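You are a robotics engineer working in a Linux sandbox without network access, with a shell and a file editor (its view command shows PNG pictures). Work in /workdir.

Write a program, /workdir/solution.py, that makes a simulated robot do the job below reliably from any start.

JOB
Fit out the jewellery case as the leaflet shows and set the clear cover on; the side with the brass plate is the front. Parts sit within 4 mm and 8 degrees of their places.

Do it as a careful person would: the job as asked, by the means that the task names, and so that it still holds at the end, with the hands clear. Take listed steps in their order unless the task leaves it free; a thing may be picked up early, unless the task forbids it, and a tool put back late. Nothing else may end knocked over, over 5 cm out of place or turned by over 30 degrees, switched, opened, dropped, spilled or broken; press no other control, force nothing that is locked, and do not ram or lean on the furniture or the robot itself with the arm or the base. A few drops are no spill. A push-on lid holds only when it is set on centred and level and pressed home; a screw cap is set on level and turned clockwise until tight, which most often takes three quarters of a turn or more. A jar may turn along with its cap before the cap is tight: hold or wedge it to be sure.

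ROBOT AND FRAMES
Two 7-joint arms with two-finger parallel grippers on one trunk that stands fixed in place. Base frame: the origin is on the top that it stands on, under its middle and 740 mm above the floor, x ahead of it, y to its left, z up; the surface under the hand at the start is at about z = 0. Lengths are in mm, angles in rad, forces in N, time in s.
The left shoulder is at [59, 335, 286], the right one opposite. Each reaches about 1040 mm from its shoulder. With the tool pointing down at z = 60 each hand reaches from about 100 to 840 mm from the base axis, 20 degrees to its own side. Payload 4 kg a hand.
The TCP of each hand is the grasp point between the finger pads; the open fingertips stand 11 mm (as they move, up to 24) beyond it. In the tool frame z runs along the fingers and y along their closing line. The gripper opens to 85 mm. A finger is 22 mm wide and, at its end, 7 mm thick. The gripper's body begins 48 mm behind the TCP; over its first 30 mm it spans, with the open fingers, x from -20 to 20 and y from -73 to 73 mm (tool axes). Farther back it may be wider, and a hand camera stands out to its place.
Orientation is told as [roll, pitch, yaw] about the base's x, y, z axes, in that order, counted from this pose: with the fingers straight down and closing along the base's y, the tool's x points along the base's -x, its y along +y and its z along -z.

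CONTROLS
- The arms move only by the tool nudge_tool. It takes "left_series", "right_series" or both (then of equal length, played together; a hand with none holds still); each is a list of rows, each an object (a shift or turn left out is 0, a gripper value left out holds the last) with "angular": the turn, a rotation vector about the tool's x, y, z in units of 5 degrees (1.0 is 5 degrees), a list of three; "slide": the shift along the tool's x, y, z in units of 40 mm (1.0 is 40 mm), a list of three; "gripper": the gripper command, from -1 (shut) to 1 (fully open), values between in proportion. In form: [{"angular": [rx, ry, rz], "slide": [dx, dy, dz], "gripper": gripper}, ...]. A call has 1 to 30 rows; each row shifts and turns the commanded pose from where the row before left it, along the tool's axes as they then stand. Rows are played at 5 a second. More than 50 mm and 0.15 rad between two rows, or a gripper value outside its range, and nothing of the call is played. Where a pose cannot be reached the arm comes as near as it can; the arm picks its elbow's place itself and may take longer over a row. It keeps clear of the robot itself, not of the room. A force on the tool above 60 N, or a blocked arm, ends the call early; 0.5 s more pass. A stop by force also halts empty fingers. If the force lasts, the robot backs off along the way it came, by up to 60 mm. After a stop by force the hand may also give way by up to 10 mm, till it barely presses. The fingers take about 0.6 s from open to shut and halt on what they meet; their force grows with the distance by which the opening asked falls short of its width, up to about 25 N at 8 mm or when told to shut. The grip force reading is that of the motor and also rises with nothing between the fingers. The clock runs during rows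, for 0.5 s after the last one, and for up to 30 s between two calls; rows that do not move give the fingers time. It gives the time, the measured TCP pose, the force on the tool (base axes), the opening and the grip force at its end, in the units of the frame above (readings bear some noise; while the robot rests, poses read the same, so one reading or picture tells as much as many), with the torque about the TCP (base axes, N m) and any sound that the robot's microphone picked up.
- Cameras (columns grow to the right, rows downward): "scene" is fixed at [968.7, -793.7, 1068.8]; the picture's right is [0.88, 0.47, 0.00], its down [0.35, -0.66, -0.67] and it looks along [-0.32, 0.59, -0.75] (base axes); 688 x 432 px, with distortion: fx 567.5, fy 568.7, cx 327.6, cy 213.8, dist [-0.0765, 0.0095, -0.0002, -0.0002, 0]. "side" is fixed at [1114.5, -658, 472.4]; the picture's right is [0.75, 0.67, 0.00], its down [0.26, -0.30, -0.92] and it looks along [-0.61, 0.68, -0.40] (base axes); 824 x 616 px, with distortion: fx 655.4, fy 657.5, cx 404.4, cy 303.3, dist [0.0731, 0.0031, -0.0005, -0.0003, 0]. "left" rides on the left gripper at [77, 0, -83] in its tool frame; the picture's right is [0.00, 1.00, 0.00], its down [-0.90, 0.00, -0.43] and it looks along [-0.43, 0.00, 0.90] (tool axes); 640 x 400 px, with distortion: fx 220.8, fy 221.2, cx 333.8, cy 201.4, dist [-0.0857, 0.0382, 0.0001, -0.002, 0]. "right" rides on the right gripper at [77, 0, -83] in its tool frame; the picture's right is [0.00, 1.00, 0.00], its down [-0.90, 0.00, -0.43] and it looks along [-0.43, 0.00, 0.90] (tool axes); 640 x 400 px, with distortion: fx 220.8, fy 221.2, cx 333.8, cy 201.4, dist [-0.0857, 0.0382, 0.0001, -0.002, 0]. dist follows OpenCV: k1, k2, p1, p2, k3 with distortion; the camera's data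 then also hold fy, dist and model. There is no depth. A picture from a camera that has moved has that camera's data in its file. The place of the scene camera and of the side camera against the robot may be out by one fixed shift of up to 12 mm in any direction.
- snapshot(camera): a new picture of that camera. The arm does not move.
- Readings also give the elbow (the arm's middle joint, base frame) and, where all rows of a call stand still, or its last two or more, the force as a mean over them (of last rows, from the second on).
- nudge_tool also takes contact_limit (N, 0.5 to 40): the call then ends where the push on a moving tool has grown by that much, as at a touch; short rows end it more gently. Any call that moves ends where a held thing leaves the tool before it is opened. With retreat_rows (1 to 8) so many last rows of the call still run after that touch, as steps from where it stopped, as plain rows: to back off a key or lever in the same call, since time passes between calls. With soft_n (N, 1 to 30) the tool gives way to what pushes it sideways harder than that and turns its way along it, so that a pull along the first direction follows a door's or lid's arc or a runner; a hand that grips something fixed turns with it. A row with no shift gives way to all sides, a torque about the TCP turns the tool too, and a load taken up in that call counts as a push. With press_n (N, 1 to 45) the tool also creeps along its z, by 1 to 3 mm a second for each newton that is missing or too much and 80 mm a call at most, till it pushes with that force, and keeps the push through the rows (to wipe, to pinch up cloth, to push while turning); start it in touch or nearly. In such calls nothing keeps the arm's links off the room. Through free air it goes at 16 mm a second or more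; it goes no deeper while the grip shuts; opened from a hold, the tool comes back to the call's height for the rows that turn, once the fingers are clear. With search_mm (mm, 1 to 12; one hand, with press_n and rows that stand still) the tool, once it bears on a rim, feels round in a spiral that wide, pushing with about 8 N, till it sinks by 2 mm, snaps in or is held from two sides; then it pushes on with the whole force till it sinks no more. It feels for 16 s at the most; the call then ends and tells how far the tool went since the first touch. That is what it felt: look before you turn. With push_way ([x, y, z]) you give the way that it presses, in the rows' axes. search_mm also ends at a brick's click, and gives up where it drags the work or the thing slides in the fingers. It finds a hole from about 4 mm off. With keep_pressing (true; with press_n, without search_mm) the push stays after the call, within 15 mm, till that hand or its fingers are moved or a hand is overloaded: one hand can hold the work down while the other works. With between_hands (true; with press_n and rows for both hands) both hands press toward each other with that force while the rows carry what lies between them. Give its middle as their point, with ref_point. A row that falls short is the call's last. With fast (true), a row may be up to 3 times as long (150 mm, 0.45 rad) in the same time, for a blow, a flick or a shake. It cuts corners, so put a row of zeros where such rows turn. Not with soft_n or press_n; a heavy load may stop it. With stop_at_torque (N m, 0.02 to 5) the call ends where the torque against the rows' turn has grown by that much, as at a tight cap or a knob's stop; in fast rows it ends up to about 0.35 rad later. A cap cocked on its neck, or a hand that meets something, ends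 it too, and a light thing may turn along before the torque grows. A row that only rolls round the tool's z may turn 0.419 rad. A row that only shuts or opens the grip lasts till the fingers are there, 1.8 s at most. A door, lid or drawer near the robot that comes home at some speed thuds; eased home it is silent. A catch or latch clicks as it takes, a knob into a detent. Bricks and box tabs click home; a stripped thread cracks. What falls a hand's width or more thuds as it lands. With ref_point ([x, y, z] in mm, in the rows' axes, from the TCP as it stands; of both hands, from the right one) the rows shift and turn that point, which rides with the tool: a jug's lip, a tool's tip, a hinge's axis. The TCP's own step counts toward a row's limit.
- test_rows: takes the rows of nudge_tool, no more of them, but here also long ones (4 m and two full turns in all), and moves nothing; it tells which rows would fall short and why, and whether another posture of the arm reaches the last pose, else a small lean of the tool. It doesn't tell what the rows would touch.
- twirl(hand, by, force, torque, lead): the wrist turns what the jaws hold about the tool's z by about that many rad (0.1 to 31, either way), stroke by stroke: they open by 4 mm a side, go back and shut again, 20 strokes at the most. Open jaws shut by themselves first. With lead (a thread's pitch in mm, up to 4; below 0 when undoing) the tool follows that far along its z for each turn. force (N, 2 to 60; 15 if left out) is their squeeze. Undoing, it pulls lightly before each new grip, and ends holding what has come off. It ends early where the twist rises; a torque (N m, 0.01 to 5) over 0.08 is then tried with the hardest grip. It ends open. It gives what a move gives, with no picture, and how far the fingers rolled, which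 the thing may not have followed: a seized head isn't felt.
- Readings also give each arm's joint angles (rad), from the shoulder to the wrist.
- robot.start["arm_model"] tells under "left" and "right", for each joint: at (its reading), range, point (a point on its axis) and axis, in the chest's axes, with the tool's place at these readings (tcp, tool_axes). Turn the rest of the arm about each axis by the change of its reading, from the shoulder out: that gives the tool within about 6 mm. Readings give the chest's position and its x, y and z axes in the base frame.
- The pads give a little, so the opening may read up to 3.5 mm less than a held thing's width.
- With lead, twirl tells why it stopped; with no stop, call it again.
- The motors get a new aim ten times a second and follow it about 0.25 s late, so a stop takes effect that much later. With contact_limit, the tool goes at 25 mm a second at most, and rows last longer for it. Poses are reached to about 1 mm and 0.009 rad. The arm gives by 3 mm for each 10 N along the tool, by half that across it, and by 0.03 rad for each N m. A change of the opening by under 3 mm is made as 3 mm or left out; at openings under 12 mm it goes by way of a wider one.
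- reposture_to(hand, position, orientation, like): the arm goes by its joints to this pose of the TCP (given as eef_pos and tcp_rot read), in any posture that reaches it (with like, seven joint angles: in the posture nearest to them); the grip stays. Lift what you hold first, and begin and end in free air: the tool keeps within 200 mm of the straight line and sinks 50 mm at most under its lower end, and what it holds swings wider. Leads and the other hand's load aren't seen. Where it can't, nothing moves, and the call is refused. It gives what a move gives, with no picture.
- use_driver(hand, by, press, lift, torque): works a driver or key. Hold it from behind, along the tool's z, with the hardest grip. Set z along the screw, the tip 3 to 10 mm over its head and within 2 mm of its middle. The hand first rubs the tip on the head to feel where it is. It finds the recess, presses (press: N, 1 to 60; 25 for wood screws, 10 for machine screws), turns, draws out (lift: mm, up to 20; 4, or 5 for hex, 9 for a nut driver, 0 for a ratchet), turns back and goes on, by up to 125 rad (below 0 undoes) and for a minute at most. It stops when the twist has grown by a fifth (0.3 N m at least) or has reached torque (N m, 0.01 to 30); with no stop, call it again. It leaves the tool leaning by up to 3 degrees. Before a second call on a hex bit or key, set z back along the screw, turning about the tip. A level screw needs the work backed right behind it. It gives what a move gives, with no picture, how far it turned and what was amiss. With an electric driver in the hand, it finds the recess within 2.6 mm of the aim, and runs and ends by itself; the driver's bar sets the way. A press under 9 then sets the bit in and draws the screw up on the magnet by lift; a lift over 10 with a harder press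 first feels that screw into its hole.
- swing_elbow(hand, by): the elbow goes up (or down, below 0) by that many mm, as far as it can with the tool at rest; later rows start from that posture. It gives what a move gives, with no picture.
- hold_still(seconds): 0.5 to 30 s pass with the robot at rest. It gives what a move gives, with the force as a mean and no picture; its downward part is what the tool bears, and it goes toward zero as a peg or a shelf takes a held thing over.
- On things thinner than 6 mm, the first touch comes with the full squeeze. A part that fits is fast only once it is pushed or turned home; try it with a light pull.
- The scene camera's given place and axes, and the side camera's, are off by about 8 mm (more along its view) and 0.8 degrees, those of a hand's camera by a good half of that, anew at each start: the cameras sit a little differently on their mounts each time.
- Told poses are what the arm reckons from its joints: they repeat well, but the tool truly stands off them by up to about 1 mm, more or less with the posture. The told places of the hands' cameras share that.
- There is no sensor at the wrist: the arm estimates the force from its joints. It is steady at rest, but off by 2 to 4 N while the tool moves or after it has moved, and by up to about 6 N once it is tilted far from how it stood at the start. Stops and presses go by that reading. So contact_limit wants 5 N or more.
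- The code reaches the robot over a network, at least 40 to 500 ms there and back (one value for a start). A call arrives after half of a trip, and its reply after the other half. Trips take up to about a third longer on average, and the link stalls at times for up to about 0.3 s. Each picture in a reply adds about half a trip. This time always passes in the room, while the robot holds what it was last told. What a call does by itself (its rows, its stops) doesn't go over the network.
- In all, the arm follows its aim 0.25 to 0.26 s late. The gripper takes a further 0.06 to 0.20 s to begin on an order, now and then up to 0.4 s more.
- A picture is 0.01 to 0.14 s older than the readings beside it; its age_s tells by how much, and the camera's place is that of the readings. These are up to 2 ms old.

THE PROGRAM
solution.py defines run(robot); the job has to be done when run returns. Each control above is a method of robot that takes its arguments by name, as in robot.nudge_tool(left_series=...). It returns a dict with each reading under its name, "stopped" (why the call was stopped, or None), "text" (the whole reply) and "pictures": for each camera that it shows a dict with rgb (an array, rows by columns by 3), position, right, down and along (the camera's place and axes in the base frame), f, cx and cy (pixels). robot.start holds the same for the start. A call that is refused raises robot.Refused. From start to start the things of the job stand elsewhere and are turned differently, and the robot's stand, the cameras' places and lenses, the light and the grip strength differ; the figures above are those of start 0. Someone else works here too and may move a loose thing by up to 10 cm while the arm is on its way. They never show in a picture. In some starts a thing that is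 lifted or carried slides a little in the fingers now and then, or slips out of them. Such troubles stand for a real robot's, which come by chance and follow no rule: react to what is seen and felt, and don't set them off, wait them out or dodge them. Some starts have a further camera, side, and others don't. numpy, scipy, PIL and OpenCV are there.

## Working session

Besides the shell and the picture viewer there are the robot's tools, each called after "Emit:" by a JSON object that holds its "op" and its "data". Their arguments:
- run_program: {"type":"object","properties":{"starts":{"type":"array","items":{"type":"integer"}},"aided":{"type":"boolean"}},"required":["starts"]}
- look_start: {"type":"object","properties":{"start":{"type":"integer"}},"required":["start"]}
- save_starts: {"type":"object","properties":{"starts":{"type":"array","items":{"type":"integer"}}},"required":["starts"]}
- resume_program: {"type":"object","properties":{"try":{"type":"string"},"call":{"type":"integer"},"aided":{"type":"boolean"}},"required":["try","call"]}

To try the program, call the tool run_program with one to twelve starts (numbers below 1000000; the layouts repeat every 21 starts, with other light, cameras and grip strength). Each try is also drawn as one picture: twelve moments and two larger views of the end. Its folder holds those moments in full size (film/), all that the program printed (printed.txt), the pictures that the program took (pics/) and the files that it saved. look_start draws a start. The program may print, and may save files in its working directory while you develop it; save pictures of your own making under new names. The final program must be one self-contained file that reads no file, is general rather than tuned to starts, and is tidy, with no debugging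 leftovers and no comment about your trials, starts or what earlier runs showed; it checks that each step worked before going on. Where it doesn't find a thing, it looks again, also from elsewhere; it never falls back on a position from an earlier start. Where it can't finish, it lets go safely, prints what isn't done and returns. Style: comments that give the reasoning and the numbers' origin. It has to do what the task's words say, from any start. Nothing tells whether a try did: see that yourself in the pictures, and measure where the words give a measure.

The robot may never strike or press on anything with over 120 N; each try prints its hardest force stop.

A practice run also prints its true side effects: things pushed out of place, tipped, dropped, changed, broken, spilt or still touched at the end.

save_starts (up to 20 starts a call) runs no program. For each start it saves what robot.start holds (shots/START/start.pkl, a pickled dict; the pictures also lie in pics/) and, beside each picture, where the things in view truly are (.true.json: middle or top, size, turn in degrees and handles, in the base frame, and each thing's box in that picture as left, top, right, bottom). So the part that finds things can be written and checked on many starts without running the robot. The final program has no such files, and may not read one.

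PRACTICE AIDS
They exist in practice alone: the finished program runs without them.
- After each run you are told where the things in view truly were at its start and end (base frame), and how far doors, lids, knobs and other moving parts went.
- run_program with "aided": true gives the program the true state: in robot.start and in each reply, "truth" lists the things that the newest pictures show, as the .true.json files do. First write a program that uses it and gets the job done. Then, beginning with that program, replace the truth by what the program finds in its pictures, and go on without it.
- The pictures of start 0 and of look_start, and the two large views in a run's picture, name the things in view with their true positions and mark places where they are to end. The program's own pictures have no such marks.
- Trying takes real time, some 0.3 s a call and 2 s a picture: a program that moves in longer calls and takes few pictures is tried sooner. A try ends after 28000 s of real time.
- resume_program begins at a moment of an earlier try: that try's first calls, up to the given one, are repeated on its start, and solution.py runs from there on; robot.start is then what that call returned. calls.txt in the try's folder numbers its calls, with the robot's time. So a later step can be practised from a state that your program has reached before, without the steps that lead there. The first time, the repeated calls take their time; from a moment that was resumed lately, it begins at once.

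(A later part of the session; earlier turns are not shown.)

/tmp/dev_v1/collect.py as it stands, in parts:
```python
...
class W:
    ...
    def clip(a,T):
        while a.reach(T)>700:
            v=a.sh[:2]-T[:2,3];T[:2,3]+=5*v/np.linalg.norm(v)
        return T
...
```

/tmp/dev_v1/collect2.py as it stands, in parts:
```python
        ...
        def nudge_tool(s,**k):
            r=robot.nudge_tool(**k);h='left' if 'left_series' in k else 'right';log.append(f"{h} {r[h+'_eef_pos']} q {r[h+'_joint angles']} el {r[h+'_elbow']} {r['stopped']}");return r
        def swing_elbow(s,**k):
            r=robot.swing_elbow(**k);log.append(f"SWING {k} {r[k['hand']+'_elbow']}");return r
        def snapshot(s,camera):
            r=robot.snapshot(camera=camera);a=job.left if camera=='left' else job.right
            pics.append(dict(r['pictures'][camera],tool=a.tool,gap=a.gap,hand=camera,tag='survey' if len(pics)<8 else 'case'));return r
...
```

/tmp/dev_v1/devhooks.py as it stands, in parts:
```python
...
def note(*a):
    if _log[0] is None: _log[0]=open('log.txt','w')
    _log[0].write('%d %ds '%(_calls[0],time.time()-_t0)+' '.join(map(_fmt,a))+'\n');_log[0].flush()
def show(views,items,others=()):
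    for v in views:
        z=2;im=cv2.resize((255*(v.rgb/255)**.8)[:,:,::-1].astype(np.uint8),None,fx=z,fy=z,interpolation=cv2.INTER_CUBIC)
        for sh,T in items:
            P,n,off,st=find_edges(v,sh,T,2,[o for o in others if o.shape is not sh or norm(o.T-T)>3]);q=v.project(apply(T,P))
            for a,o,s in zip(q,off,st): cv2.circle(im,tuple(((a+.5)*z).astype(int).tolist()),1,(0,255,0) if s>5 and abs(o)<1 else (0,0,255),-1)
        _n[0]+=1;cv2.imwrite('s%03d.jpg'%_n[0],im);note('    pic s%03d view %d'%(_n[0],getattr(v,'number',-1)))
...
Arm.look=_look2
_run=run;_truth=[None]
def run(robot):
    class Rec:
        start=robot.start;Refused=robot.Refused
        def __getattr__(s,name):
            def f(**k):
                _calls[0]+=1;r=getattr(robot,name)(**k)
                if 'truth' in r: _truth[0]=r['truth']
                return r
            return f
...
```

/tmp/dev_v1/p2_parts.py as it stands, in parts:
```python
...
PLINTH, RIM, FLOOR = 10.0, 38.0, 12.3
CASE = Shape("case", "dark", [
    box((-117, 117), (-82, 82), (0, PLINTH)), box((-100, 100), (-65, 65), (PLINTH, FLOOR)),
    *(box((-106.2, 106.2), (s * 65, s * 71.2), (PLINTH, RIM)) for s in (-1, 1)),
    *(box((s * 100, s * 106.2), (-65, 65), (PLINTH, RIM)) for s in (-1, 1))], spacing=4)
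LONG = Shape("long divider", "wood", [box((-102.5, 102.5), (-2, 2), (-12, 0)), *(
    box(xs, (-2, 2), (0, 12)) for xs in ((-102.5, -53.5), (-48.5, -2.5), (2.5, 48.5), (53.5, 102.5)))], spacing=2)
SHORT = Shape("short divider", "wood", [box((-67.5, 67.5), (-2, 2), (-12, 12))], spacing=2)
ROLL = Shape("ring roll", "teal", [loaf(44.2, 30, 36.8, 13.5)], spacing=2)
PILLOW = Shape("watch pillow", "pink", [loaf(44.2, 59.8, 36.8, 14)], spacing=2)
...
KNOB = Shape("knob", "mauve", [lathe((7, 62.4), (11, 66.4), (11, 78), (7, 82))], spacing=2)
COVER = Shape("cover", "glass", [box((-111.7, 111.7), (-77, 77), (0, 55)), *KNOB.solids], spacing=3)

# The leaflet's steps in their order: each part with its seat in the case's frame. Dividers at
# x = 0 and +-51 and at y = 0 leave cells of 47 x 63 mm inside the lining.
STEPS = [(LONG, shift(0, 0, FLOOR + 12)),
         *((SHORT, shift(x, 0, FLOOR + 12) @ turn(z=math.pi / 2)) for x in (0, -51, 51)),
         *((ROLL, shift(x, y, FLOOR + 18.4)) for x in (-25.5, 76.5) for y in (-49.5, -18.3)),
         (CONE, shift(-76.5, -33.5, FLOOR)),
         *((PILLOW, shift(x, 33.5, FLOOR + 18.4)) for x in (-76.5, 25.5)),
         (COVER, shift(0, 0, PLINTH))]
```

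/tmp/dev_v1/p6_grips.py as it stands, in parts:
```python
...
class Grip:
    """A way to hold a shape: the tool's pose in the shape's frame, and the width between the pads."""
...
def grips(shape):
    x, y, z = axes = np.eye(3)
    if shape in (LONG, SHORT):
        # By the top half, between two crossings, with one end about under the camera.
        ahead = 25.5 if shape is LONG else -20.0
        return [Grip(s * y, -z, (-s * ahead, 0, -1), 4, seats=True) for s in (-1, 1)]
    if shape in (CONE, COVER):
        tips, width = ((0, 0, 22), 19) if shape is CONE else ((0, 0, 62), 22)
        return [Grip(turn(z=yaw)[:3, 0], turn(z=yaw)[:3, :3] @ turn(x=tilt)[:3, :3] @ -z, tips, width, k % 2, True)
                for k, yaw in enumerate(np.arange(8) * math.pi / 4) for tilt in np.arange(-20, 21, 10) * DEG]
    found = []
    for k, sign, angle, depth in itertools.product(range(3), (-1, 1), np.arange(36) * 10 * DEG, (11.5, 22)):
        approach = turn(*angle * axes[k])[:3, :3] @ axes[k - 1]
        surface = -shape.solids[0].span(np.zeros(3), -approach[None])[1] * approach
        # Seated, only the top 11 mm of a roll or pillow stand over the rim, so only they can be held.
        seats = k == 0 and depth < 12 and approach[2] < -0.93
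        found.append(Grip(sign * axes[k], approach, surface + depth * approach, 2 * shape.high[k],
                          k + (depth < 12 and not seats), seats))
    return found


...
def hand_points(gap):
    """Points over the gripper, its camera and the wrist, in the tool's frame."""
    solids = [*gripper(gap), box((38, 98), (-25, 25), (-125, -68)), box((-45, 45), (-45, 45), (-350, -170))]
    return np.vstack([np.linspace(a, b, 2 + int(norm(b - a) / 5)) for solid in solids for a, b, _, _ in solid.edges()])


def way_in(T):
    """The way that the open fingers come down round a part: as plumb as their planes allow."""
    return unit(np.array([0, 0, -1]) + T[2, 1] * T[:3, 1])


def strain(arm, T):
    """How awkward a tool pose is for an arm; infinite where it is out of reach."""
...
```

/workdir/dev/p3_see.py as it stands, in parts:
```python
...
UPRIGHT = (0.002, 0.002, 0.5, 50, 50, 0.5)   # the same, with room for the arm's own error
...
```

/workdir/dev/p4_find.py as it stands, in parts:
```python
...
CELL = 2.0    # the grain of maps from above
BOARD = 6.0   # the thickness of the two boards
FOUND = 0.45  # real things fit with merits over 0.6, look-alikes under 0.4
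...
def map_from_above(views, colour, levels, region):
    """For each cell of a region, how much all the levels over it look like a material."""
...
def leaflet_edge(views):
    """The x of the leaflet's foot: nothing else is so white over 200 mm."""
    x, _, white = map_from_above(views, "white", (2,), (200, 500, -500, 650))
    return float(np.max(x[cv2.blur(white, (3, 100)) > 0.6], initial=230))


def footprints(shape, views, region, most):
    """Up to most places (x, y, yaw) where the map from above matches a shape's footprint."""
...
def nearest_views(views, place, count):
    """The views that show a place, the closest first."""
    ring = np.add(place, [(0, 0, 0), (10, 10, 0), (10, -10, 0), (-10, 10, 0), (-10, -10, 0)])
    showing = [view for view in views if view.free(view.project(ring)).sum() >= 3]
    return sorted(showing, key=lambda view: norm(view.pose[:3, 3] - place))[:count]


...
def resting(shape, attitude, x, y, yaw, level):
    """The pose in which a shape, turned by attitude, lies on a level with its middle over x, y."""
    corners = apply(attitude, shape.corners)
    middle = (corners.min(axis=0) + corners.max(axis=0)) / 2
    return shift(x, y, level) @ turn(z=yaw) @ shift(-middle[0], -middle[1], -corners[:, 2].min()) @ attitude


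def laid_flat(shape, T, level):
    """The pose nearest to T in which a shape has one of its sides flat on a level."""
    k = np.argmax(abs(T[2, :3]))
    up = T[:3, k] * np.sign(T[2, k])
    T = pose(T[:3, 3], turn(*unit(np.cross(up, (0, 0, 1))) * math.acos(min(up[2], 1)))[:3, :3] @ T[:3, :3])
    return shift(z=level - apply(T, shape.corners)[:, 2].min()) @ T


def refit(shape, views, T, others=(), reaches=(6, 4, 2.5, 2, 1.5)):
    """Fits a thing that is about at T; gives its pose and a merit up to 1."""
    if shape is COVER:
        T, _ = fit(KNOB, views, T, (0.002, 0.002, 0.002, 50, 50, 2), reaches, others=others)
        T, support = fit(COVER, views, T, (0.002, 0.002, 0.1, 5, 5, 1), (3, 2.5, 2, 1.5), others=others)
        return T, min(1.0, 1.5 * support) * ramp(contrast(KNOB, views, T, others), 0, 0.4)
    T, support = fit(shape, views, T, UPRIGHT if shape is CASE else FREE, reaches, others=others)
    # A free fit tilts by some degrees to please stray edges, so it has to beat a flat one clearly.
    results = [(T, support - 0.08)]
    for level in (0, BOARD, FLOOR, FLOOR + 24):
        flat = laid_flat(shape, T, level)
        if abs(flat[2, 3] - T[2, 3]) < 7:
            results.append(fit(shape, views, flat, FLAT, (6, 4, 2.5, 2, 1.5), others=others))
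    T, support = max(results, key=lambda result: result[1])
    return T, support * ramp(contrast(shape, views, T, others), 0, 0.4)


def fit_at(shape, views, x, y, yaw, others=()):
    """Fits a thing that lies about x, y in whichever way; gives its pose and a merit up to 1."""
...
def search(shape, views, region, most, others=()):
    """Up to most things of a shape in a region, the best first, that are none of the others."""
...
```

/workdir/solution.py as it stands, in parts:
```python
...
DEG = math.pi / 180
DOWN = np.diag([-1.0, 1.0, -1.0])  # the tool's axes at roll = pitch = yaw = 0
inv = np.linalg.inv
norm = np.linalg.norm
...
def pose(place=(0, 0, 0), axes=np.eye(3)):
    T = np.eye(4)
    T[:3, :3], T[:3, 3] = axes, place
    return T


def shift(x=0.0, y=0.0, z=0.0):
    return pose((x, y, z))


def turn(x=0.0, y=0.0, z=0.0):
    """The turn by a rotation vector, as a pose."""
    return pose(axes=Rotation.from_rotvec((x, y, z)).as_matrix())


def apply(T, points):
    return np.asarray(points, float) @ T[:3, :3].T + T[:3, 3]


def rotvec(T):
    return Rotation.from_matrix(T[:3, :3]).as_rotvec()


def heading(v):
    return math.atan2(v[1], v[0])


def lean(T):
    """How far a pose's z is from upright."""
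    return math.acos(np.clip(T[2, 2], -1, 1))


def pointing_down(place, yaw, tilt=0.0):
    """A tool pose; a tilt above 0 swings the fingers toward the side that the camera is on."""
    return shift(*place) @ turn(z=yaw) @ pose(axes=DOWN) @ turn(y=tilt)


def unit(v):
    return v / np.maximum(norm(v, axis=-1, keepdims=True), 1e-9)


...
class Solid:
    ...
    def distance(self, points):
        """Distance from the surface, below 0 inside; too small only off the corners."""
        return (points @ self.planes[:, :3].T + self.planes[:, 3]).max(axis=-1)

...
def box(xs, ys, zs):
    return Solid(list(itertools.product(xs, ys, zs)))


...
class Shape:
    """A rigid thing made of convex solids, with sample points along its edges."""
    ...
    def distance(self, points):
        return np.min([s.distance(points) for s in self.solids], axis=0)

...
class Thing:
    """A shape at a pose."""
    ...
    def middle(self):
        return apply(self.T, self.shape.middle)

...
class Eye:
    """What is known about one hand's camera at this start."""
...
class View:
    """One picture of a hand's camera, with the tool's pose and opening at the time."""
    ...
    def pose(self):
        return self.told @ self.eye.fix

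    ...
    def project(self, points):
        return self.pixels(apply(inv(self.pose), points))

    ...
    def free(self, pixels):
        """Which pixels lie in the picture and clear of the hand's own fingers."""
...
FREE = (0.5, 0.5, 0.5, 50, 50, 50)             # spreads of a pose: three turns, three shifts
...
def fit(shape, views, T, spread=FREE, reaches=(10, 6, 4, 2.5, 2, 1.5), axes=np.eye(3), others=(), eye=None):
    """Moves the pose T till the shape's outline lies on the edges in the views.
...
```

```bash
cd /workdir; python3 - <<'E'
def sub(f,a,b,n=1):
    s=open(f).read(); assert s.count(a)>=1,(f,a); open(f,'w').write(s.replace(a,b) if n==0 else s.replace(a,b,n))
sub('dev/p4_find.py','''    T, support = fit(shape, views, T, UPRIGHT if shape is CASE else FREE, reaches, others=others)
''','''    if shape in DIVIDERS:  # too thin to show a roll about their length
        T, support = fit(shape, views, T, (0.002, 0.2, 0.2, 50, 50, 50), reaches, T[:3, :3], others)
    else:
        T, support = fit(shape, views, T, FREE, reaches, others=others)
''')
sub('dev/p2_parts.py','''COVER = Shape("cover", "glass", [box((-111.7, 111.7), (-77, 77), (0, 55)), *KNOB.solids], spacing=3)
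''','''COVER = Shape("cover", "glass", [box((-111.7, 111.7), (-77, 77), (0, 55)), *KNOB.solids], spacing=3)
DIVIDERS = LONG, SHORT
''')
sub('dev/p2_parts.py','''*((ROLL, shift(x, y, FLOOR + 18.4)) for x in (-25.5, 76.5) for y in (-49.5, -18.3)),''','''*((ROLL, shift(x, y, FLOOR + 18.4)) for x in (-25.5, 76.5) for y in (-49.5, -19)),''')
sub('dev/p6_grips.py','''        return [Grip(turn(z=yaw)[:3, 0], turn(z=yaw)[:3, :3] @ turn(x=tilt)[:3, :3] @ -z, tips, width, k % 2, True)
                for k, yaw in enumerate(np.arange(8) * math.pi / 4) for tilt in np.arange(-20, 21, 10) * DEG]''','''        frames = [(turn(z=k * math.pi / 4) @ turn(x=tilt * DEG), k, tilt) for k in range(8) for tilt in range(-60, 61, 10)]
        return [Grip(T[:3, 0], -T[:3, 2], tips, width, k % 2, abs(tilt) <= 20) for T, k, tilt in frames]''')
E
cat > dev/p5_arm.py <<'E'


# --------------------------------------------------------------------------------------- arms

class Trouble(Exception):
    """A step did not work; the job looks again and tries anew."""


class Arm:
    """One arm, with its camera and what it holds."""

    WRIST = 309.5  # from the TCP back to where the wrist's axes meet, by robot.start["arm_model"]
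    REACH = 722.0  # from the shoulder to that point; the arm is straight at 735

    def __init__(self, robot, side, readings):
        self.robot, self.side, self.readings, self.eye = robot, side, readings, Eye()
        model = robot.start["arm_model"][side]
        self.shoulder = np.add(model["point"][1], robot.start["chest position"])
        self.roll_sign = -np.sign(np.dot(model["axis"][6], model["tool_axes"][2]))
        self.home = pointing_down((400, math.copysign(540, self.shoulder[1]), 320), math.pi)
        self.asked = self.load = None

    def read(self, name):
        return np.array(self.readings[f"{self.side}_{name}"], float)

    @property
    def tool(self):
        return pose(self.read("eef_pos"), Rotation.from_euler("xyz", self.read("tcp_rot")).as_matrix() @ DOWN)

    @property
    def gap(self):
        return float(self.read("finger_gap"))

    def look(self):
        return View(self.robot.snapshot(camera=self.side)["pictures"][self.side], self.eye, self.tool, self.gap)

    def bearing(self, place):
        return heading(place[:2] - self.shoulder[:2])

    def stretch(self, T):
        return norm(T[:3, 3] - self.WRIST * T[:3, 2] - self.shoulder)

    def twist(self, T):
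        """How far the camera's side is from facing away from the shoulder; the wrist ends near pi."""
        side = np.cross(T[:3, 1], (0, 0, -1))
        return abs((heading(side) - self.bearing(T[:3, 3]) + math.pi) % (2 * math.pi) - math.pi)

    def within_reach(self, T):
        """The pose, drawn toward the shoulder as far as needed."""
        while self.stretch(T) > self.REACH:
            T = shift(*5 * unit(self.shoulder[:2] - T[:2, 3])) @ T
        return T

    def at_height(self, T, z):
        return T if abs(z - T[2, 3]) < 1 else self.within_reach(shift(z=z - T[2, 3]) @ T)

    def play(self, rows, **options):
        """Plays rows; gives why they were stopped, or None."""
        for k in range(0, len(rows), 30):
            self.readings.update(self.robot.nudge_tool(**{f"{self.side}_series": rows[k:k + 30]}, **options))
            if self.readings["stopped"]:
                note("STOP", self.readings["stopped"], self.tool, self.gap, self.read("ft_force"))  # dev
                return self.readings["stopped"]
        return None

    def move(self, *goals, step=45.0, **options):
        """Goes straight from goal to goal in rows of step mm; gives why it was stopped, or None."""
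        rows, last, roll = [], self.tool, self.read("joint angles")[6]
        for goal in goals:
            start = last
            change = goal @ inv(start)
            yaw = math.atan2(change[1, 0] - change[0, 1], change[0, 0] + change[1, 1])
            # Of the ways round, take the one that leaves the last joint nearest to its middle.
            swung = self.bearing(goal[:3, 3]) - self.bearing(start[:3, 3])
            yaw = min((yaw + k * 2 * math.pi for k in (-1, 0, 1)), key=lambda a: abs(roll + self.roll_sign * (a - swung)))
            roll += self.roll_sign * (yaw - swung)
            rest, way = rotvec(inv(start) @ turn(z=-yaw) @ goal), goal[:3, 3] - start[:3, 3]
            count = math.ceil(max(norm(way) / step, (abs(yaw) + norm(rest)) / min(0.145, step / 100)) - 1e-6)
            for t in np.linspace(0, 1, count + 1)[1:]:
                aim = pose(start[:3, 3] + t * way, (turn(z=t * yaw) @ start @ turn(*t * rest))[:3, :3])
                row, last = inv(last) @ aim, aim
                rows.append({"slide": (row[:3, 3] / 40).tolist(), "angular": (rotvec(row) / (5 * DEG)).tolist()})
        return self.play(rows, **options)

    def go(self, *goals, **options):
        """A move through free air: a stop, or not getting there, is a trouble."""
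        for path in (goals, goals[-1:], goals[-1:]):
            stopped = self.move(*path, **options)
            if stopped:
                raise Trouble(f"the {self.side} arm was {stopped}")
            miss = inv(goals[-1]) @ self.tool
            if norm(miss[:3, 3]) < 5 and norm(rotvec(miss)) < 0.03:
                break
            note("not there", miss, self.readings["text"][-400:])  # dev
        else:
            raise Trouble(f"the {self.side} arm fell short of its goal")
        # An elbow that has sunk to the side could sweep the leaflet.
        along = unit(self.tool[:3, 3] - self.WRIST * self.tool[:3, 2] - self.shoulder)
        out = self.read("elbow") - self.shoulder
        out -= along * (out @ along)
        sunk = norm(out) * norm(along[:2]) - out[2]
        if sunk > 0.25 * norm(out):
            self.readings.update(self.robot.swing_elbow(hand=self.side, by=float(sunk)))

    def set_gap(self, gap):
        """Asks for an opening (0 for a full squeeze) and waits till the fingers rest."""
        if gap != self.asked:
            self.play([{"gripper": min(1.0, gap / 42.5 - 1)}, {}, {}])
            self.asked = gap
        return self.gap
E
cat > dev/p7_job.py <<'E'


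# ------------------------------------------------------------------------------------ the job

HALF_TURN = turn(z=math.pi)  # every part looks the same after it

# A planned move of a part; its goal is a pose in the case's frame or, for a rest, in the base frame.
Move = collections.namedtuple("Move", "arm grip opening goal")

# A held part: its pose in the tool's and in the camera's frame, and where it was taken from.
Load = collections.namedtuple("Load", "shape grip held seen origin")


def apart(shape, A, B):
    """The most that a corner of a shape differs between two poses."""
    return min(norm(apply(A, shape.corners) - apply(B @ T, shape.corners), axis=1).max() for T in (np.eye(4), HALF_TURN))


def way_into_seat(shape, seat, near):
    """The poses by which a part goes into its seat, in the case's frame; near is its end (+-1) in sight."""
    if shape in DIVIDERS:
        # Only 0.6 mm is free at each end. So one end dips in first, well short of its wall, and
        # slides up against it; then the other end has all the room and is lowered.
        corner = shift(near * shape.high[0], 0, -12)
        dipped = corner @ turn(y=near * 9 / (2 * shape.high[0])) @ inv(corner)
        steps = ((-1.6, 3, dipped), (-1.6, -5, dipped), (1.0, -5, dipped), (1.0, -6, np.eye(4)), (0.3, -9, np.eye(4)))
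        return [seat @ shift(near * x, 0, RIM - FLOOR + z) @ T for x, z, T in steps]
    if shape is ROLL and seat[1, 3] < -33.5:
        # The first roll of a cell comes down clear of the wall and is pushed to it, to make room.
        return [shift(0, y, z) @ seat for y, z in ((3, RIM - FLOOR + 4), (3, 8), (-1, 8), (-0.3, 5))]
    return [shift(z=RIM - FLOOR + 4) @ seat]


class Job:
    def __init__(self, robot):
        readings = dict(robot.start)
        self.left, self.right = self.arms = [Arm(robot, side, readings) for side in ("left", "right")]
        self.case = None
        self.back = 230.0  # the x of the leaflet's foot
        self.loose = []    # the parts that are still to go in
        self.seated = []   # (shape, pose in the case's frame) of those that are in

    def things(self, *but):
        """All that is known to be on the bench."""
        inside = [Thing(shape, self.case.T @ T) for shape, T in self.seated]
        return [thing for thing in (self.case, *inside, *self.loose) if thing not in but]

    # ---- getting about

    def clear(self, T, gap, things, margin=2.5):
        """Whether the hand can come down to the pose T, at that opening, and touch nothing."""
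        points = apply(T, hand_points(round(gap)))
        x, _, z = points.T
        # The leaflet rises at 62 degrees to 265 mm; the baskets beside it are 86 high and 150 deep.
        if (z < np.clip(1.9 * (self.back + 12 - x), BOARD + 1.5, 280)).any():
            return False
        if ((hand_points(round(gap))[:, 2] < -66) & (x < self.back + 150) & (z < 92)).any():
            return False
        points = np.vstack([points[z < 95 - up] - up * way_in(T) for up in (0, 10, 25, 45)])
        for thing in things:
            near = points[norm(points - thing.middle, axis=1) < thing.shape.radius + margin]
            if len(near) and thing.distance(near).min() < margin:
                return False
        return True

    def travel(self, arm, goal):
        """Goes up, over and down to goal, once the other arm is out of the way."""
        for other in self.arms:
            if other is not arm and norm(other.tool[:3, 3] - other.home[:3, 3]) > 10:
                other.go(other.at_height(other.tool, 320), other.home)
        points, radius = hand_points(round(arm.gap)), 60
        points = points[points[:, 2] > -130]
        if arm.load:
            corners = apply(arm.load.held, arm.load.shape.corners)
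            points, radius = np.vstack([points, corners]), max(radius, norm(corners[:, :2], axis=1).max() + 15)
        hang = max(-(points @ T[2, :3]).min() for T in (arm.tool, goal))
        start, end = arm.tool[:3, 3] * (1, 1, 0), goal[:3, 3] * (1, 1, 0)
        way, top = unit(end - start), RIM
        for thing in self.things():
            outline = apply(thing.T, thing.shape.points)
            aside = outline * (1, 1, 0) - start
            aside -= np.outer(np.clip(aside @ way, 0, norm(end - start)), way)
            top = outline[norm(aside, axis=1) < radius, 2].max(initial=top)
        height = max(top + 18 + hang, arm.tool[2, 3], goal[2, 3])
        up = arm.at_height(arm.tool, height)
        out = shift(x=max(0, self.back + radius - up[0, 3]) if arm.load else 0) @ up  # to turn clear of the leaflet
        arm.go(up, out, arm.at_height(goal, height), goal)

    # ---- finding the case and the parts

    def survey(self):
        """Pictures of the whole bench, from higher than the leaflet."""
        views = []
        for arm in self.arms:
            arm.go(arm.at_height(arm.tool, 310))
            arm.set_gap(85)
        for arm, inner, outer in ((self.right, -40, -310), (self.left, 180, 450)):
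            for x, y in ((430, inner), (590, inner), (590, outer), (430, outer)):
                arm.go(arm.within_reach(pointing_down((x, y, 310), math.pi)))
                views.append(arm.look())
            arm.go(arm.home)
        return views

    def circle_case(self, arm):
        """Pictures of the case from above, turned three ways, and from outside its long sides."""
        T = self.case.T
        out = arm.bearing(T[:3, 3])
        places = [(twist * DEG, T[:2, 3], z, 0) for twist, z in ((70, 130), (180, 170), (290, 130))]
        for normal in (T[:2, 1], -T[:2, 1]):
            if normal[0] > -0.5:  # the side toward the robot is too close to the leaflet
                twist = np.clip((heading(normal) - out + math.pi) % (2 * math.pi), 70 * DEG, 290 * DEG)
                places.append((twist, T[:2, 3] + 190 * normal, 130, 77))  # the camera is 77 mm off the TCP
        views = []
        for twist, place, z, back in sorted(places, key=lambda entry: entry[0]):
            self.travel(arm, arm.within_reach(pointing_down((*place, z), out + twist) @ shift(x=-back)))
            views.append(arm.look())
        return views

    def brass(self, views, side):
        """How much yellower and lighter the plinth's side is over the plate's 60 mm than beside it.

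        It comes to under 0.15 at the back and over 0.45 at the front; None if no view shows it.
        """
        x, z = np.meshgrid(np.arange(-60, 61, 3), (3.5, 5, 6.5))
        face = apply(self.case.T, np.stack([x, 0 * x + 82.5 * side, z], axis=-1))
        results = []
        for view in views:
            way, pixels = apply(inv(self.case.T), view.pose[:3, 3]) - (0, 82 * side, 5), view.project(face)
            if 8 * view.focal[0] * side * way[1] / (way @ way) > 2 and view.free(pixels).mean() > 0.9:
                logs = np.log(view.read(view.rgb, pixels) + 6)
                gold = 2 * logs[..., 1] - logs[..., 2]
                results.append(np.median(gold[abs(x) < 26]) - np.median(gold[abs(x) > 34]))
        return np.median(results) if results else None

    def get_bearings(self):
        """Finds the case and its front, how the cameras sit on their mounts, and all the parts."""
        views = self.survey()
        self.back = leaflet_edge(views)
        x, y, yaw, _ = footprints(CASE, views, self.bench, 1)[0]
        self.case = Thing(CASE, shift(x, y) @ turn(z=yaw))
        close = []
        for arm in (self.right, self.left):
            close += self.circle_case(arm)
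            own = [view for view in views + close if view.eye is arm.eye]
            self.case.T, support = fit(CASE, own, self.case.T, (0.003, 0.003, 0.5, 50, 50, 0.7),
                                       (20, 14, 10, 6, 4, 2.5, 2, 1.5, 1.5), eye=arm.eye)
            arm.eye.doubt = 1.5
            note("calibrated", arm.side, support, arm.eye.fix, self.case.T, true(self.case))  # dev
        gold = [self.brass(close, side) for side in (-1, 1)]
        note("gold", gold, "back", self.back)  # dev
        if np.argmax([0.3 if value is None else value for value in gold]):
            self.case.T = self.case.T @ HALF_TURN
        self.take_stock(views)

    @property
    def bench(self):
        return self.back, 800, -560, 700

    def take_stock(self, views):
        """Searches the bench for all parts that aren't in the case yet."""
        self.loose = []
        for shape, count in collections.Counter(shape for shape, _ in STEPS[len(self.seated):]).items():
            self.loose += search(shape, views, self.bench, count, self.things())
        for thing in self.loose: note("found", thing.shape.name, thing.T, true(thing))  # dev

    def track_case(self, views, others=()):
        """Measures the case anew: it slides a little when pushed, and someone may move it."""
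        level = laid_flat(CASE, self.case.T, 0)
        T, support = fit(CASE, views, level, UPRIGHT, (8, 5, 3, 2, 1.5), others=[*others, *self.things(self.case)])
        note("  case", support, inv(self.case.T) @ T, true(Thing(CASE, T)))  # dev
        if support < FOUND:
            show(views, [(CASE, T)])  # dev
            raise Trouble("the case is not where it was")
        self.case.T = T

    def close_views(self, arm, thing, T):
        """Two pictures of a thing, from aslant and from over it, the hand turned as in the pose T."""
        top = apply(thing.T, thing.shape.corners)[:, 2].max()
        over = arm.within_reach(pointing_down((*T[:2, 3], top + 65), heading(T[:3, 1]) - math.pi / 2))
        aslant = max((arm.within_reach(over @ shift(-55, y)) for y in (-60, 60)),
                     key=lambda T: min(T[0, 3] - self.back, 130) + abs((inv(over) @ T)[1, 3]))
        views = []
        for goal in (over, aslant) if norm(arm.tool[:2, 3] - T[:2, 3]) < 20 else (aslant, over):
            self.travel(arm, goal)
            arm.set_gap(85)
            views.append(arm.look())
        return views

    def inspect(self, arm, thing, T):
        """Measures a loose part from close by, the hand turned as in the pose T."""
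        views, others = self.close_views(arm, thing, T), self.things(thing)
        T, merit = refit(thing.shape, views, thing.T, others, (12, 8, 6, 4, 2.5, 2, 1.5))
        note("inspect", thing.shape.name, T, merit, "was", thing.T, true(Thing(thing.shape, T)))  # dev
        if merit < 0.65:
            T, merit = max((T, merit), fit_at(thing.shape, views, *apply(T, thing.shape.middle)[:2], heading(T[:, 0]), others),
                           key=lambda result: result[1])
            note("  again", T, merit, true(Thing(thing.shape, T)))  # dev
        show(views, [(thing.shape, T)], others)  # dev
        if merit < FOUND:
            raise Trouble(f"the {thing.shape.name} is not where it was")
        thing.T = T

    # ---- planning

    def opening(self, grip, T, things):
        """The wider of two openings with which the hand is clear at T, or None."""
        return next((grip.width + spare for spare in (18, 9) if self.clear(T, grip.width + spare, things)), None)

    def direct(self, thing, seat, things):
        """The cost of the easiest move that takes a part straight to its seat, and that move or None."""
        options = []
        for arm, grip in itertools.product(self.arms, grips(thing.shape)):
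            cost = grip.cost + strain(arm, thing.T @ grip.T) if grip.seats else math.inf
            for goal in (seat, seat @ HALF_TURN) if cost < math.inf else ():
                options.append((cost + strain(arm, self.case.T @ goal @ grip.T), arm, grip, goal))
        for cost, arm, grip, goal in sorted(options, key=lambda option: option[0]):
            opening = cost < math.inf and self.opening(grip, thing.T @ grip.T, things)
            if opening:
                return cost, Move(arm, grip, opening, goal)
        return math.inf, None

    def holds(self, thing):
        """All the ways in which a part can be taken as it lies, the easiest first, as moves without goals."""
        options = [(grip.cost + strain(arm, thing.T @ grip.T), arm, grip)
                   for arm, grip in itertools.product(self.arms, grips(thing.shape))]
        for cost, arm, grip in sorted(options, key=lambda option: option[0]):
            opening = cost < math.inf and self.opening(grip, thing.T @ grip.T, self.things(thing))
            if opening:
                yield cost, Move(arm, grip, opening, None)

    def free_spots(self, arm, thing):
        """Places where a board is seen to be bare, with room for a part, the nearest to the case first."""
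        over = shift(*(thing.T[:2, 3] + self.case.T[:2, 3]) / 2, 230) @ turn(z=math.pi) @ pose(axes=DOWN)
        views = []
        for y in (-50, 50):
            self.travel(arm, arm.within_reach(shift(y=y) @ over))
            views.append(arm.look())
        x, y, board = map_from_above(views, "board", (BOARD,), self.bench)
        cells = np.stack([x, y, 0 * x + BOARD + 14], axis=-1)
        for other in self.things(thing):
            board[other.distance(cells.reshape(-1, 3)).reshape(x.shape) < 5] = 0
        room = CELL * cv2.distanceTransform((board > 0.6).astype(np.uint8), cv2.DIST_L2, 5)
        spots = cells[::10, ::10][room[::10, ::10] > norm(thing.shape.high[:2]) + 5][:, :2]
        return sorted(spots, key=lambda spot: norm(spot - self.case.T[:2, 3]))

    def by_way_of_rest(self, thing, seat, spots):
        """The move to a rest on a board from where a part can go on to its seat, or is better off."""
        shape, things = thing.shape, self.things(thing)
        holds = list(self.holds(thing))
        attitudes = [np.eye(4)]
        if shape in (ROLL, PILLOW):
            attitudes += [turn(*sign * math.pi / 2 * axis) for sign in (-1, 1) for axis in np.eye(3)[:2]]
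        best = math.inf, None
        for attitude, spot, yaw in itertools.product(attitudes, spots[::1 + len(spots) // 25], np.arange(12) * 30 * DEG):
            rest = resting(shape, attitude, *spot, yaw, BOARD)
            onward = 60 + 20 * lean(rest) + norm(spot - self.case.T[:2, 3]) / 20
            if lean(rest) < 0.1:
                onward = min(onward, self.direct(Thing(shape, rest), seat, things)[0])
            for cost, move in holds if onward < best[0] else ():
                cost += onward + strain(move.arm, rest @ move.grip.T)
                if cost < best[0] and self.clear(rest @ move.grip.T, move.opening, things, margin=6):
                    best = cost, move._replace(goal=rest)
        note("relay", len(spots), len(holds), best[0], best[1] and (best[1].arm.side, best[1].goal, thing.T @ best[1].grip.T, best[1].goal @ best[1].grip.T))  # dev
        if not best[1]:
            raise Trouble(f"there is no way to take the {shape.name}")
        return best[1]

    # ---- handling

    def pick(self, thing, move):
        """Grips a part, and measures how it sits in the fingers while it still stands."""
        arm, grip, shape = move.arm, move.grip, thing.shape
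        T = thing.T @ grip.T
        self.travel(arm, shift(*-40 * way_in(T)) @ T)
        arm.set_gap(move.opening)
        arm.go(T, step=5, contact_limit=12)
        gap = arm.set_gap(0)
        note("gripped", shape.name, gap, arm.read("grasp_force"), "aim", T, "off", inv(T) @ arm.tool, arm.read("ft_force"))  # dev
        squashes = 14 if shape is PILLOW else 4  # a pillow gives by 8 mm or so, the pads by up to 3.5
        if not max(1.5, grip.width - squashes) < gap < grip.width + 4:
            raise Trouble(f"the fingers did not close on the {shape.name}")
        view = arm.look()
        axes = view.tool[:3, :3]
        centred = shift(*axes[:, 1] * (axes[:, 1] @ (view.tool - T)[:3, 3])) @ thing.T
        T, support = fit(shape, [view], centred, (0.001, 0.001, 0.03, 1, 2, 0.02), (4, 2.5, 2, 1.5), axes, self.things(thing))
        note("  in hand", support, "moved", inv(centred) @ T, true(Thing(shape, T)))  # dev
        show([view], [(shape, T)], self.things(thing))  # dev
        self.loose.remove(thing)
        arm.load = Load(shape, grip, inv(view.tool) @ T, inv(view.pose) @ T, T)

    def let_go(self, arm):
        """Opens the fingers a little and draws them up off the part."""
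        width, arm.load = arm.load.grip.width, None
        arm.set_gap(width + 10)
        arm.go(arm.within_reach(shift(*-35 * way_in(arm.tool)) @ arm.tool), step=15)

    def set_down(self, arm, rest):
        """Puts the held part down at a pose in the base frame."""
        load = arm.load
        T = rest @ inv(load.held)
        self.travel(arm, shift(z=25) @ T)
        arm.move(shift(z=-6) @ T, step=3, contact_limit=7)
        self.loose.append(Thing(load.shape, arm.tool @ load.held))
        self.let_go(arm)

    def line_up(self, arm, seat, rise):
        """Brings the held part over its seat, by pictures that show both; gives its pose in the tool's frame."""
        load, shape = arm.load, arm.load.shape
        self.travel(arm, self.case.T @ shift(z=rise + 20) @ seat @ inv(load.held))
        for attempt in range(5):
            view = arm.look()
            part = Thing(shape, view.pose @ load.seen)
            self.track_case([view], [part])
            axes = view.tool[:3, :3]
            loose, s2 = fit(shape, [view], part.T, (0.002, 0.1, 0.05, 5, 2, 5), (6, 4, 2.5, 2, 1.5), axes)  # dev
            T, support = fit(shape, [view], part.T, (0.001, 0.001, 0.02, 2, 2, 0.02), (3, 2, 1.5), axes)
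            note("  held", support, inv(part.T) @ T, "loose", s2, inv(part.T) @ loose, true(Thing(shape, T)))  # dev
            show([view], [(shape, T), (CASE, self.case.T)], [part, *self.things(self.case)])  # dev
            held = inv(view.tool) @ (part.T if shape is COVER else T)
            goal = self.case.T @ shift(z=rise) @ seat
            note("  miss", inv(goal) @ view.tool @ held)  # dev
            if apart(shape, view.tool @ held, goal) < 3:
                return held
            arm.go(goal @ inv(held))
        raise Trouble(f"the {shape.name} could not be brought over its place")

    def insert(self, arm, seat):
        """Puts the held part into its seat, a pose in the case's frame, and lets go."""
        shape = arm.load.shape
        top = max([RIM] + [apply(T, other.corners)[:, 2].max() for other, T in self.seated if shape is not ROLL])
        held = self.line_up(arm, seat, top + 8 - apply(seat, shape.corners)[:, 2].min())
        poses = [*way_into_seat(shape, seat, np.sign(held[0, 0])), shift(z=-7) @ seat]
        arm.move(*(self.case.T @ T @ inv(held) for T in poses), step=2, contact_limit=8)
        home = (self.case.T @ seat @ inv(held))[2, 3]
        note("  inserted, short by", arm.tool[2, 3] - home, arm.read("ft_force"), arm.gap)  # dev
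        if arm.tool[2, 3] > home + 6 and shape not in DIVIDERS:  # it bears on a rim: feel for the way in
            arm.play([{}] * 5, press_n=9, search_mm=5, push_way=(-arm.tool[2, :3]).tolist())
            note("  searched, short by", arm.tool[2, 3] - home, arm.read("ft_force"), arm.readings["text"][-500:])  # dev
        show([arm.look()], [(shape, self.case.T @ seat), (CASE, self.case.T)], [])  # dev
        if arm.tool[2, 3] > home + 6:
            raise Trouble(f"the {shape.name} did not go in")
        self.let_go(arm)

    def check(self, arm, shape, seat):
        """Looks whether a part sits in its seat."""
        thing = Thing(shape, self.case.T @ seat)
        views = self.close_views(arm, thing, arm.tool)
        self.track_case(views, [thing])
        T, merit = refit(shape, views, self.case.T @ seat, self.things(), (3, 2.5, 2, 1.5))
        note("  check", merit, inv(self.case.T @ seat) @ T, apart(shape, T, self.case.T @ seat), true(Thing(shape, T)))  # dev
        show(views, [(shape, T), (CASE, self.case.T)], self.things(self.case))  # dev
        self.seated.append((shape, seat))

    def advance(self, shape, seat):
        """Makes one move toward getting a part of that shape into its seat."""
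        things = [thing for thing in self.loose if thing.shape is shape]
        plans = [(*self.direct(thing, seat, self.things(thing)), thing) for thing in things]
        plans += [(100 + cost, move, thing) for thing in things for cost, move in itertools.islice(self.holds(thing), 1)]
        _, move, thing = min(plans, key=lambda plan: plan[0], default=(None, None, None))
        if not move:
            raise Trouble(f"no {shape.name} is to be had")
        spots = self.free_spots(move.arm, thing) if move.goal is None else None
        self.inspect(move.arm, thing, thing.T @ move.grip.T)
        _, move = self.direct(thing, seat, self.things(thing))
        if move:
            self.pick(thing, move)
            self.insert(move.arm, move.goal)
            self.check(move.arm, shape, move.goal)
        elif spots is not None:
            move = self.by_way_of_rest(thing, seat, spots)
            self.pick(thing, move)
            self.set_down(move.arm, move.goal)

    def recover(self):
        """Frees the hands and finds everything anew."""
        for arm in self.arms:
            if arm.load and arm.gap > 1.5:
                self.set_down(arm, arm.load.origin)
            arm.load = None
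            if arm.asked == 0:
                arm.set_gap(min(arm.gap + 10, 85))
        views = self.survey()
        x, y, yaw, _ = footprints(CASE, views, self.bench, 1)[0]
        yaw += math.pi * (math.cos(yaw - heading(self.case.T[:, 0])) < 0)
        self.case.T = shift(x, y) @ turn(z=yaw)
        self.track_case(nearest_views(views, (x, y, 20), 4))
        self.take_stock(views)


def run(robot):
    job = Job(robot)
    if not restore(job):  # dev
        job.get_bearings()
    troubles = 0
    while len(job.seated) < len(STEPS) and troubles < 4:
        checkpoint(job)  # dev
        try:
            job.advance(*STEPS[len(job.seated)])
        except Trouble as trouble:
            note("TROUBLE", trouble)  # dev
            print(trouble)
            troubles += 1
            job.recover()
    for arm in job.arms:
        arm.go(arm.at_height(arm.tool, 320), arm.home)
    print("seated", len(job.seated))
E
python3 - <<'E'
s=open('/workdir/dev/devhooks.py').read()
s=s.replace('''_run=run;_truth=[None]
''','''_run=run;_truth=[None];_state=None
_NAMES={'cover':'case cover','case':'jewellery case'}
def true(th):
    tt=[t for t in (_truth[0] or []) if t['name']==_NAMES.get(th.shape.name,th.shape.name)]
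    if not tt: return ''
    m=th.middle;t=min(tt,key=lambda t:norm(m-t['centre']))
    return 'ERR(%.0f %.0f %.0f|%.0f tilt %.0f/%s)'%(*(m-t['centre']),(heading(th.T[:,0])/DEG-t['yaw']+90)%180-90,lean(th.T)/DEG,t.get('tilt'))
_SH={s.name:s for s,_ in STEPS};_ck={}
def checkpoint(job):
    note('====',len(job.seated),STEPS[len(job.seated)][0].name if len(job.seated)<len(STEPS) else '')
    _ck[_calls[0]]=dict(case=job.case.T,back=job.back,loose=[(t.shape.name,t.T) for t in job.loose],seated=[(s.name,T) for s,T in job.seated],
        arms=[(a.eye.fix,a.eye.table,a.asked) for a in job.arms],start=_start[0])
    pickle.dump(_ck,open('ck.pkl','wb'))
def restore(job):
    if not _state: return False
    job.case=Thing(CASE,_state['case']);job.back=_state['back'];job.loose=[Thing(_SH[n],T) for n,T in _state['loose']];job.seated=[(_SH[n],T) for n,T in _state['seated']]
    for a,(f,t,k) in zip(job.arms,_state['arms']): a.eye.fix,a.eye.table,a.asked,a.eye.doubt=f,t,k,1.5
    return True
_start=[None]
''')
s=s.replace('''    class Rec:
        start=robot.start;Refused=robot.Refused
''','''    _start[0]=_state['start'] if _state else {k:v for k,v in robot.start.items() if k in('arm_model','chest position')}
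    if _state: _calls[0]=_state['call']
    class Rec:
        start={**_start[0],**robot.start};Refused=robot.Refused
''')
s=s.replace("if 'truth' in r: _truth[0]=r['truth']","if 'truth' in r and name=='snapshot': _truth[0]=r['truth']")
open('/workdir/dev/devhooks.py','w').write(s)
E
cat > dev/build.py <<'E'
import glob,sys,pickle,base64
s=''.join(open(f).read() for f in sorted(glob.glob('/workdir/dev/p[0-9]_*.py')))
if 'final' in sys.argv:
    L=s.splitlines(True);out=[]
    for i,l in enumerate(L):
        if l.rstrip().endswith('# dev'): continue
        if i and 'if not restore(job)' in L[i-1]: l=l[4:]
        out.append(l)
    s=''.join(out)
else:
    s+=open('/workdir/dev/devhooks.py').read()
    if 'resume' in sys.argv:
        run,call=sys.argv[2],int(sys.argv[3]);ck=pickle.load(open(f'/workdir/runs/{run}/ck.pkl','rb'));print(list(ck));st=dict(ck[call],call=call)
        s+='import base64\n_state=pickle.loads(base64.b64decode(%r))\n'%base64.b64encode(pickle.dumps(st)).decode()
    if 'extra' in sys.argv: s+=open('/workdir/dev/extra.py').read()
compile(s,'solution.py','exec');open('/workdir/solution.py','w').write(s);print(len(s.splitlines()),'lines')
E
python3 dev/build.py
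```

```text
1219 lines
```

Emit:
{"op": "run_program", "data": {"starts": [2,3], "aided": true}}

```text
start 2: the program ran to its end; ended at 399 s after 267 calls; force stops 0; side effects: none; picture: runs/012_start2/film.png
truly, at the start (base frame, mm): jewellery case middle [530.0, 8.0, 19.0], turned -179.0 degrees; long divider middle [344.0, 251.0, 18.0], turned 89.0 degrees; short divider middle [492.0, 163.0, 18.0], turned 179.0 degrees; short divider middle [493.0, 213.0, 18.0], turned 179.0 degrees; short divider middle [494.0, 263.0, 18.0], turned 179.0 degrees; ring roll middle [515.0, -391.0, 25.0], turned -163.0 degrees; ring roll middle [607.0, -348.0, 23.0], turned -160.0 degrees; ring roll middle [560.0, -254.0, 25.0], turned 90.0 degrees; ring roll middle [541.0, -170.0, 25.0], turned -119.0 degrees; watch pillow middle [533.0, 319.0, 25.0], turned 38.0 degrees; watch pillow middle [451.0, 334.0, 25.0], turned 89.0 degrees; ring cone middle [495.0, -285.0, 30.0], turned 180.0 degrees; case cover middle [382.0, -285.0, 47.0], turned 90.0 degrees; divider rack middle [449.0, 249.0, 8.0], turned 89.0 degrees; cover board middle [450.0, -285.0, 3.0], turned 90.0 degrees; case leaflet middle [177.0, 18.0, 133.0], turned 92.0 degrees
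truly, at the end (base frame, mm): jewellery case middle [530.0, 8.0, 19.0], turned -179.0 degrees; long divider middle [530.0, 8.0, 24.0], turned -179.0 degrees; short divider middle [480.0, 8.0, 24.0], turned 91.0 degrees; short divider middle [582.0, 9.0, 24.0], turned 91.0 degrees; short divider middle [530.0, 8.0, 24.0], turned 91.0 degrees; ring roll middle [453.0, 57.0, 31.0], turned 1.0 degrees; ring roll middle [454.0, 26.0, 31.0], turned 0.0 degrees; ring roll middle [556.0, 58.0, 31.0], turned -179.0 degrees; ring roll middle [555.0, 27.0, 31.0], turned 1.0 degrees; watch pillow middle [532.0, 318.0, 25.0], turned 38.0 degrees; watch pillow middle [449.0, 333.0, 25.0], turned 89.0 degrees; ring cone middle [607.0, 43.0, 36.0], turned -180.0 degrees; case cover middle [382.0, -285.0, 47.0], turned 90.0 degrees; purple t-shirt middle [275.0, -544.0, 40.0], its own corners (two of the hem, then the upper outer ends) [[279.0, -464.0, 6.0], [298.0, -539.0, 5.0], [177.0, -560.0, 5.0], [348.0, -483.0, 7.0]], the middle of its top edge [223.0, -634.0, 5.0], 17% lying open; blue jeans middle [269.0, 515.0, 40.0], its own corners (two of the hem, then the upper outer ends) [[400.0, 538.0, 45.0], [294.0, 614.0, 29.0], [190.0, 614.0, 6.0], [243.0, 516.0, 10.0]], the middle of its top edge [185.0, 529.0, 5.0], 22% lying open; returns basket middle [265.0, -535.0, 43.0], turned 180.0 degrees
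the watch pillow is not where it was
CRASH Trouble('the case is not where it was')

start 3: the program ran to its end; ended at 684 s after 354 calls; force stops 0; side effects: none; picture: runs/012_start3/film.png
truly, at the start (base frame, mm): jewellery case middle [544.0, 178.0, 19.0], turned -84.0 degrees; long divider middle [445.0, 465.0, 18.0], turned 90.0 degrees; short divider middle [595.0, 380.0, 18.0], turned 180.0 degrees; short divider middle [595.0, 430.0, 18.0], turned 180.0 degrees; short divider middle [595.0, 480.0, 18.0], turned 180.0 degrees; ring roll middle [605.0, -183.0, 25.0], turned -82.0 degrees; ring roll middle [734.0, -128.0, 15.0], turned 72.0 degrees; ring roll middle [681.0, -48.0, 25.0], turned -97.0 degrees; ring roll middle [678.0, 24.0, 25.0], turned -75.0 degrees; watch pillow middle [630.0, 533.0, 25.0], turned -56.0 degrees; watch pillow middle [550.0, 550.0, 25.0], turned 90.0 degrees; ring cone middle [595.0, -85.0, 30.0], turned 180.0 degrees; case cover middle [482.0, -85.0, 47.0], turned 90.0 degrees; cover board middle [550.0, -85.0, 3.0], turned 90.0 degrees; divider rack middle [550.0, 465.0, 8.0], turned 90.0 degrees; case leaflet middle [284.0, 238.0, 133.0], turned 91.0 degrees
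truly, at the end (base frame, mm): jewellery case middle [544.0, 178.0, 19.0], turned -84.0 degrees; long divider middle [544.0, 178.0, 24.0], turned -84.0 degrees; short divider middle [544.0, 178.0, 24.0], turned -174.0 degrees; short divider middle [539.0, 229.0, 24.0], turned -174.0 degrees; short divider middle [550.0, 128.0, 24.0], turned -174.0 degrees; ring roll middle [492.0, 198.0, 31.0], turned -84.0 degrees; ring roll middle [501.0, 380.0, 21.0], turned 88.0 degrees; ring roll middle [503.0, 98.0, 31.0], turned -84.0 degrees; ring roll middle [522.0, 201.0, 31.0], turned -84.0 degrees; watch pillow middle [630.0, 531.0, 25.0], turned -56.0 degrees; watch pillow middle [550.0, 548.0, 25.0], turned 90.0 degrees; ring cone middle [595.0, -85.0, 30.0], turned 180.0 degrees; case cover middle [482.0, -85.0, 47.0], turned 90.0 degrees; cover board middle [550.0, -85.0, 3.0], turned 90.0 degrees; case leaflet middle [284.0, 238.0, 133.0], turned 91.0 degrees; purple t-shirt middle [375.0, -344.0, 40.0], its own corners (two of the hem, then the upper outer ends) [[379.0, -264.0, 6.0], [398.0, -339.0, 5.0], [277.0, -360.0, 5.0], [448.0, -284.0, 7.0]], the middle of its top edge [323.0, -434.0, 5.0], 17% lying open
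truly, parts that move: pink card box right back ear turns from 90 (shut) to 0 (open) degrees: 0 at the start, 0 to 0 on the way, 0 at the end; pink card box right front ear turns from 90 (shut) to 0 (open) degrees: -0 at the start, -0 to -0 on the way, -0 at the end; pink card box right side turns from 90 (shut) to 0 (open) degrees: 0 at the start, 0 to 0 on the way, 0 at the end
the short divider did not go in
the left arm was stopped in row 13 (left hand): the held thing left the tool; the commanded pose is now the measured one
CRASH Trouble('the right arm fell short of its goal')
```

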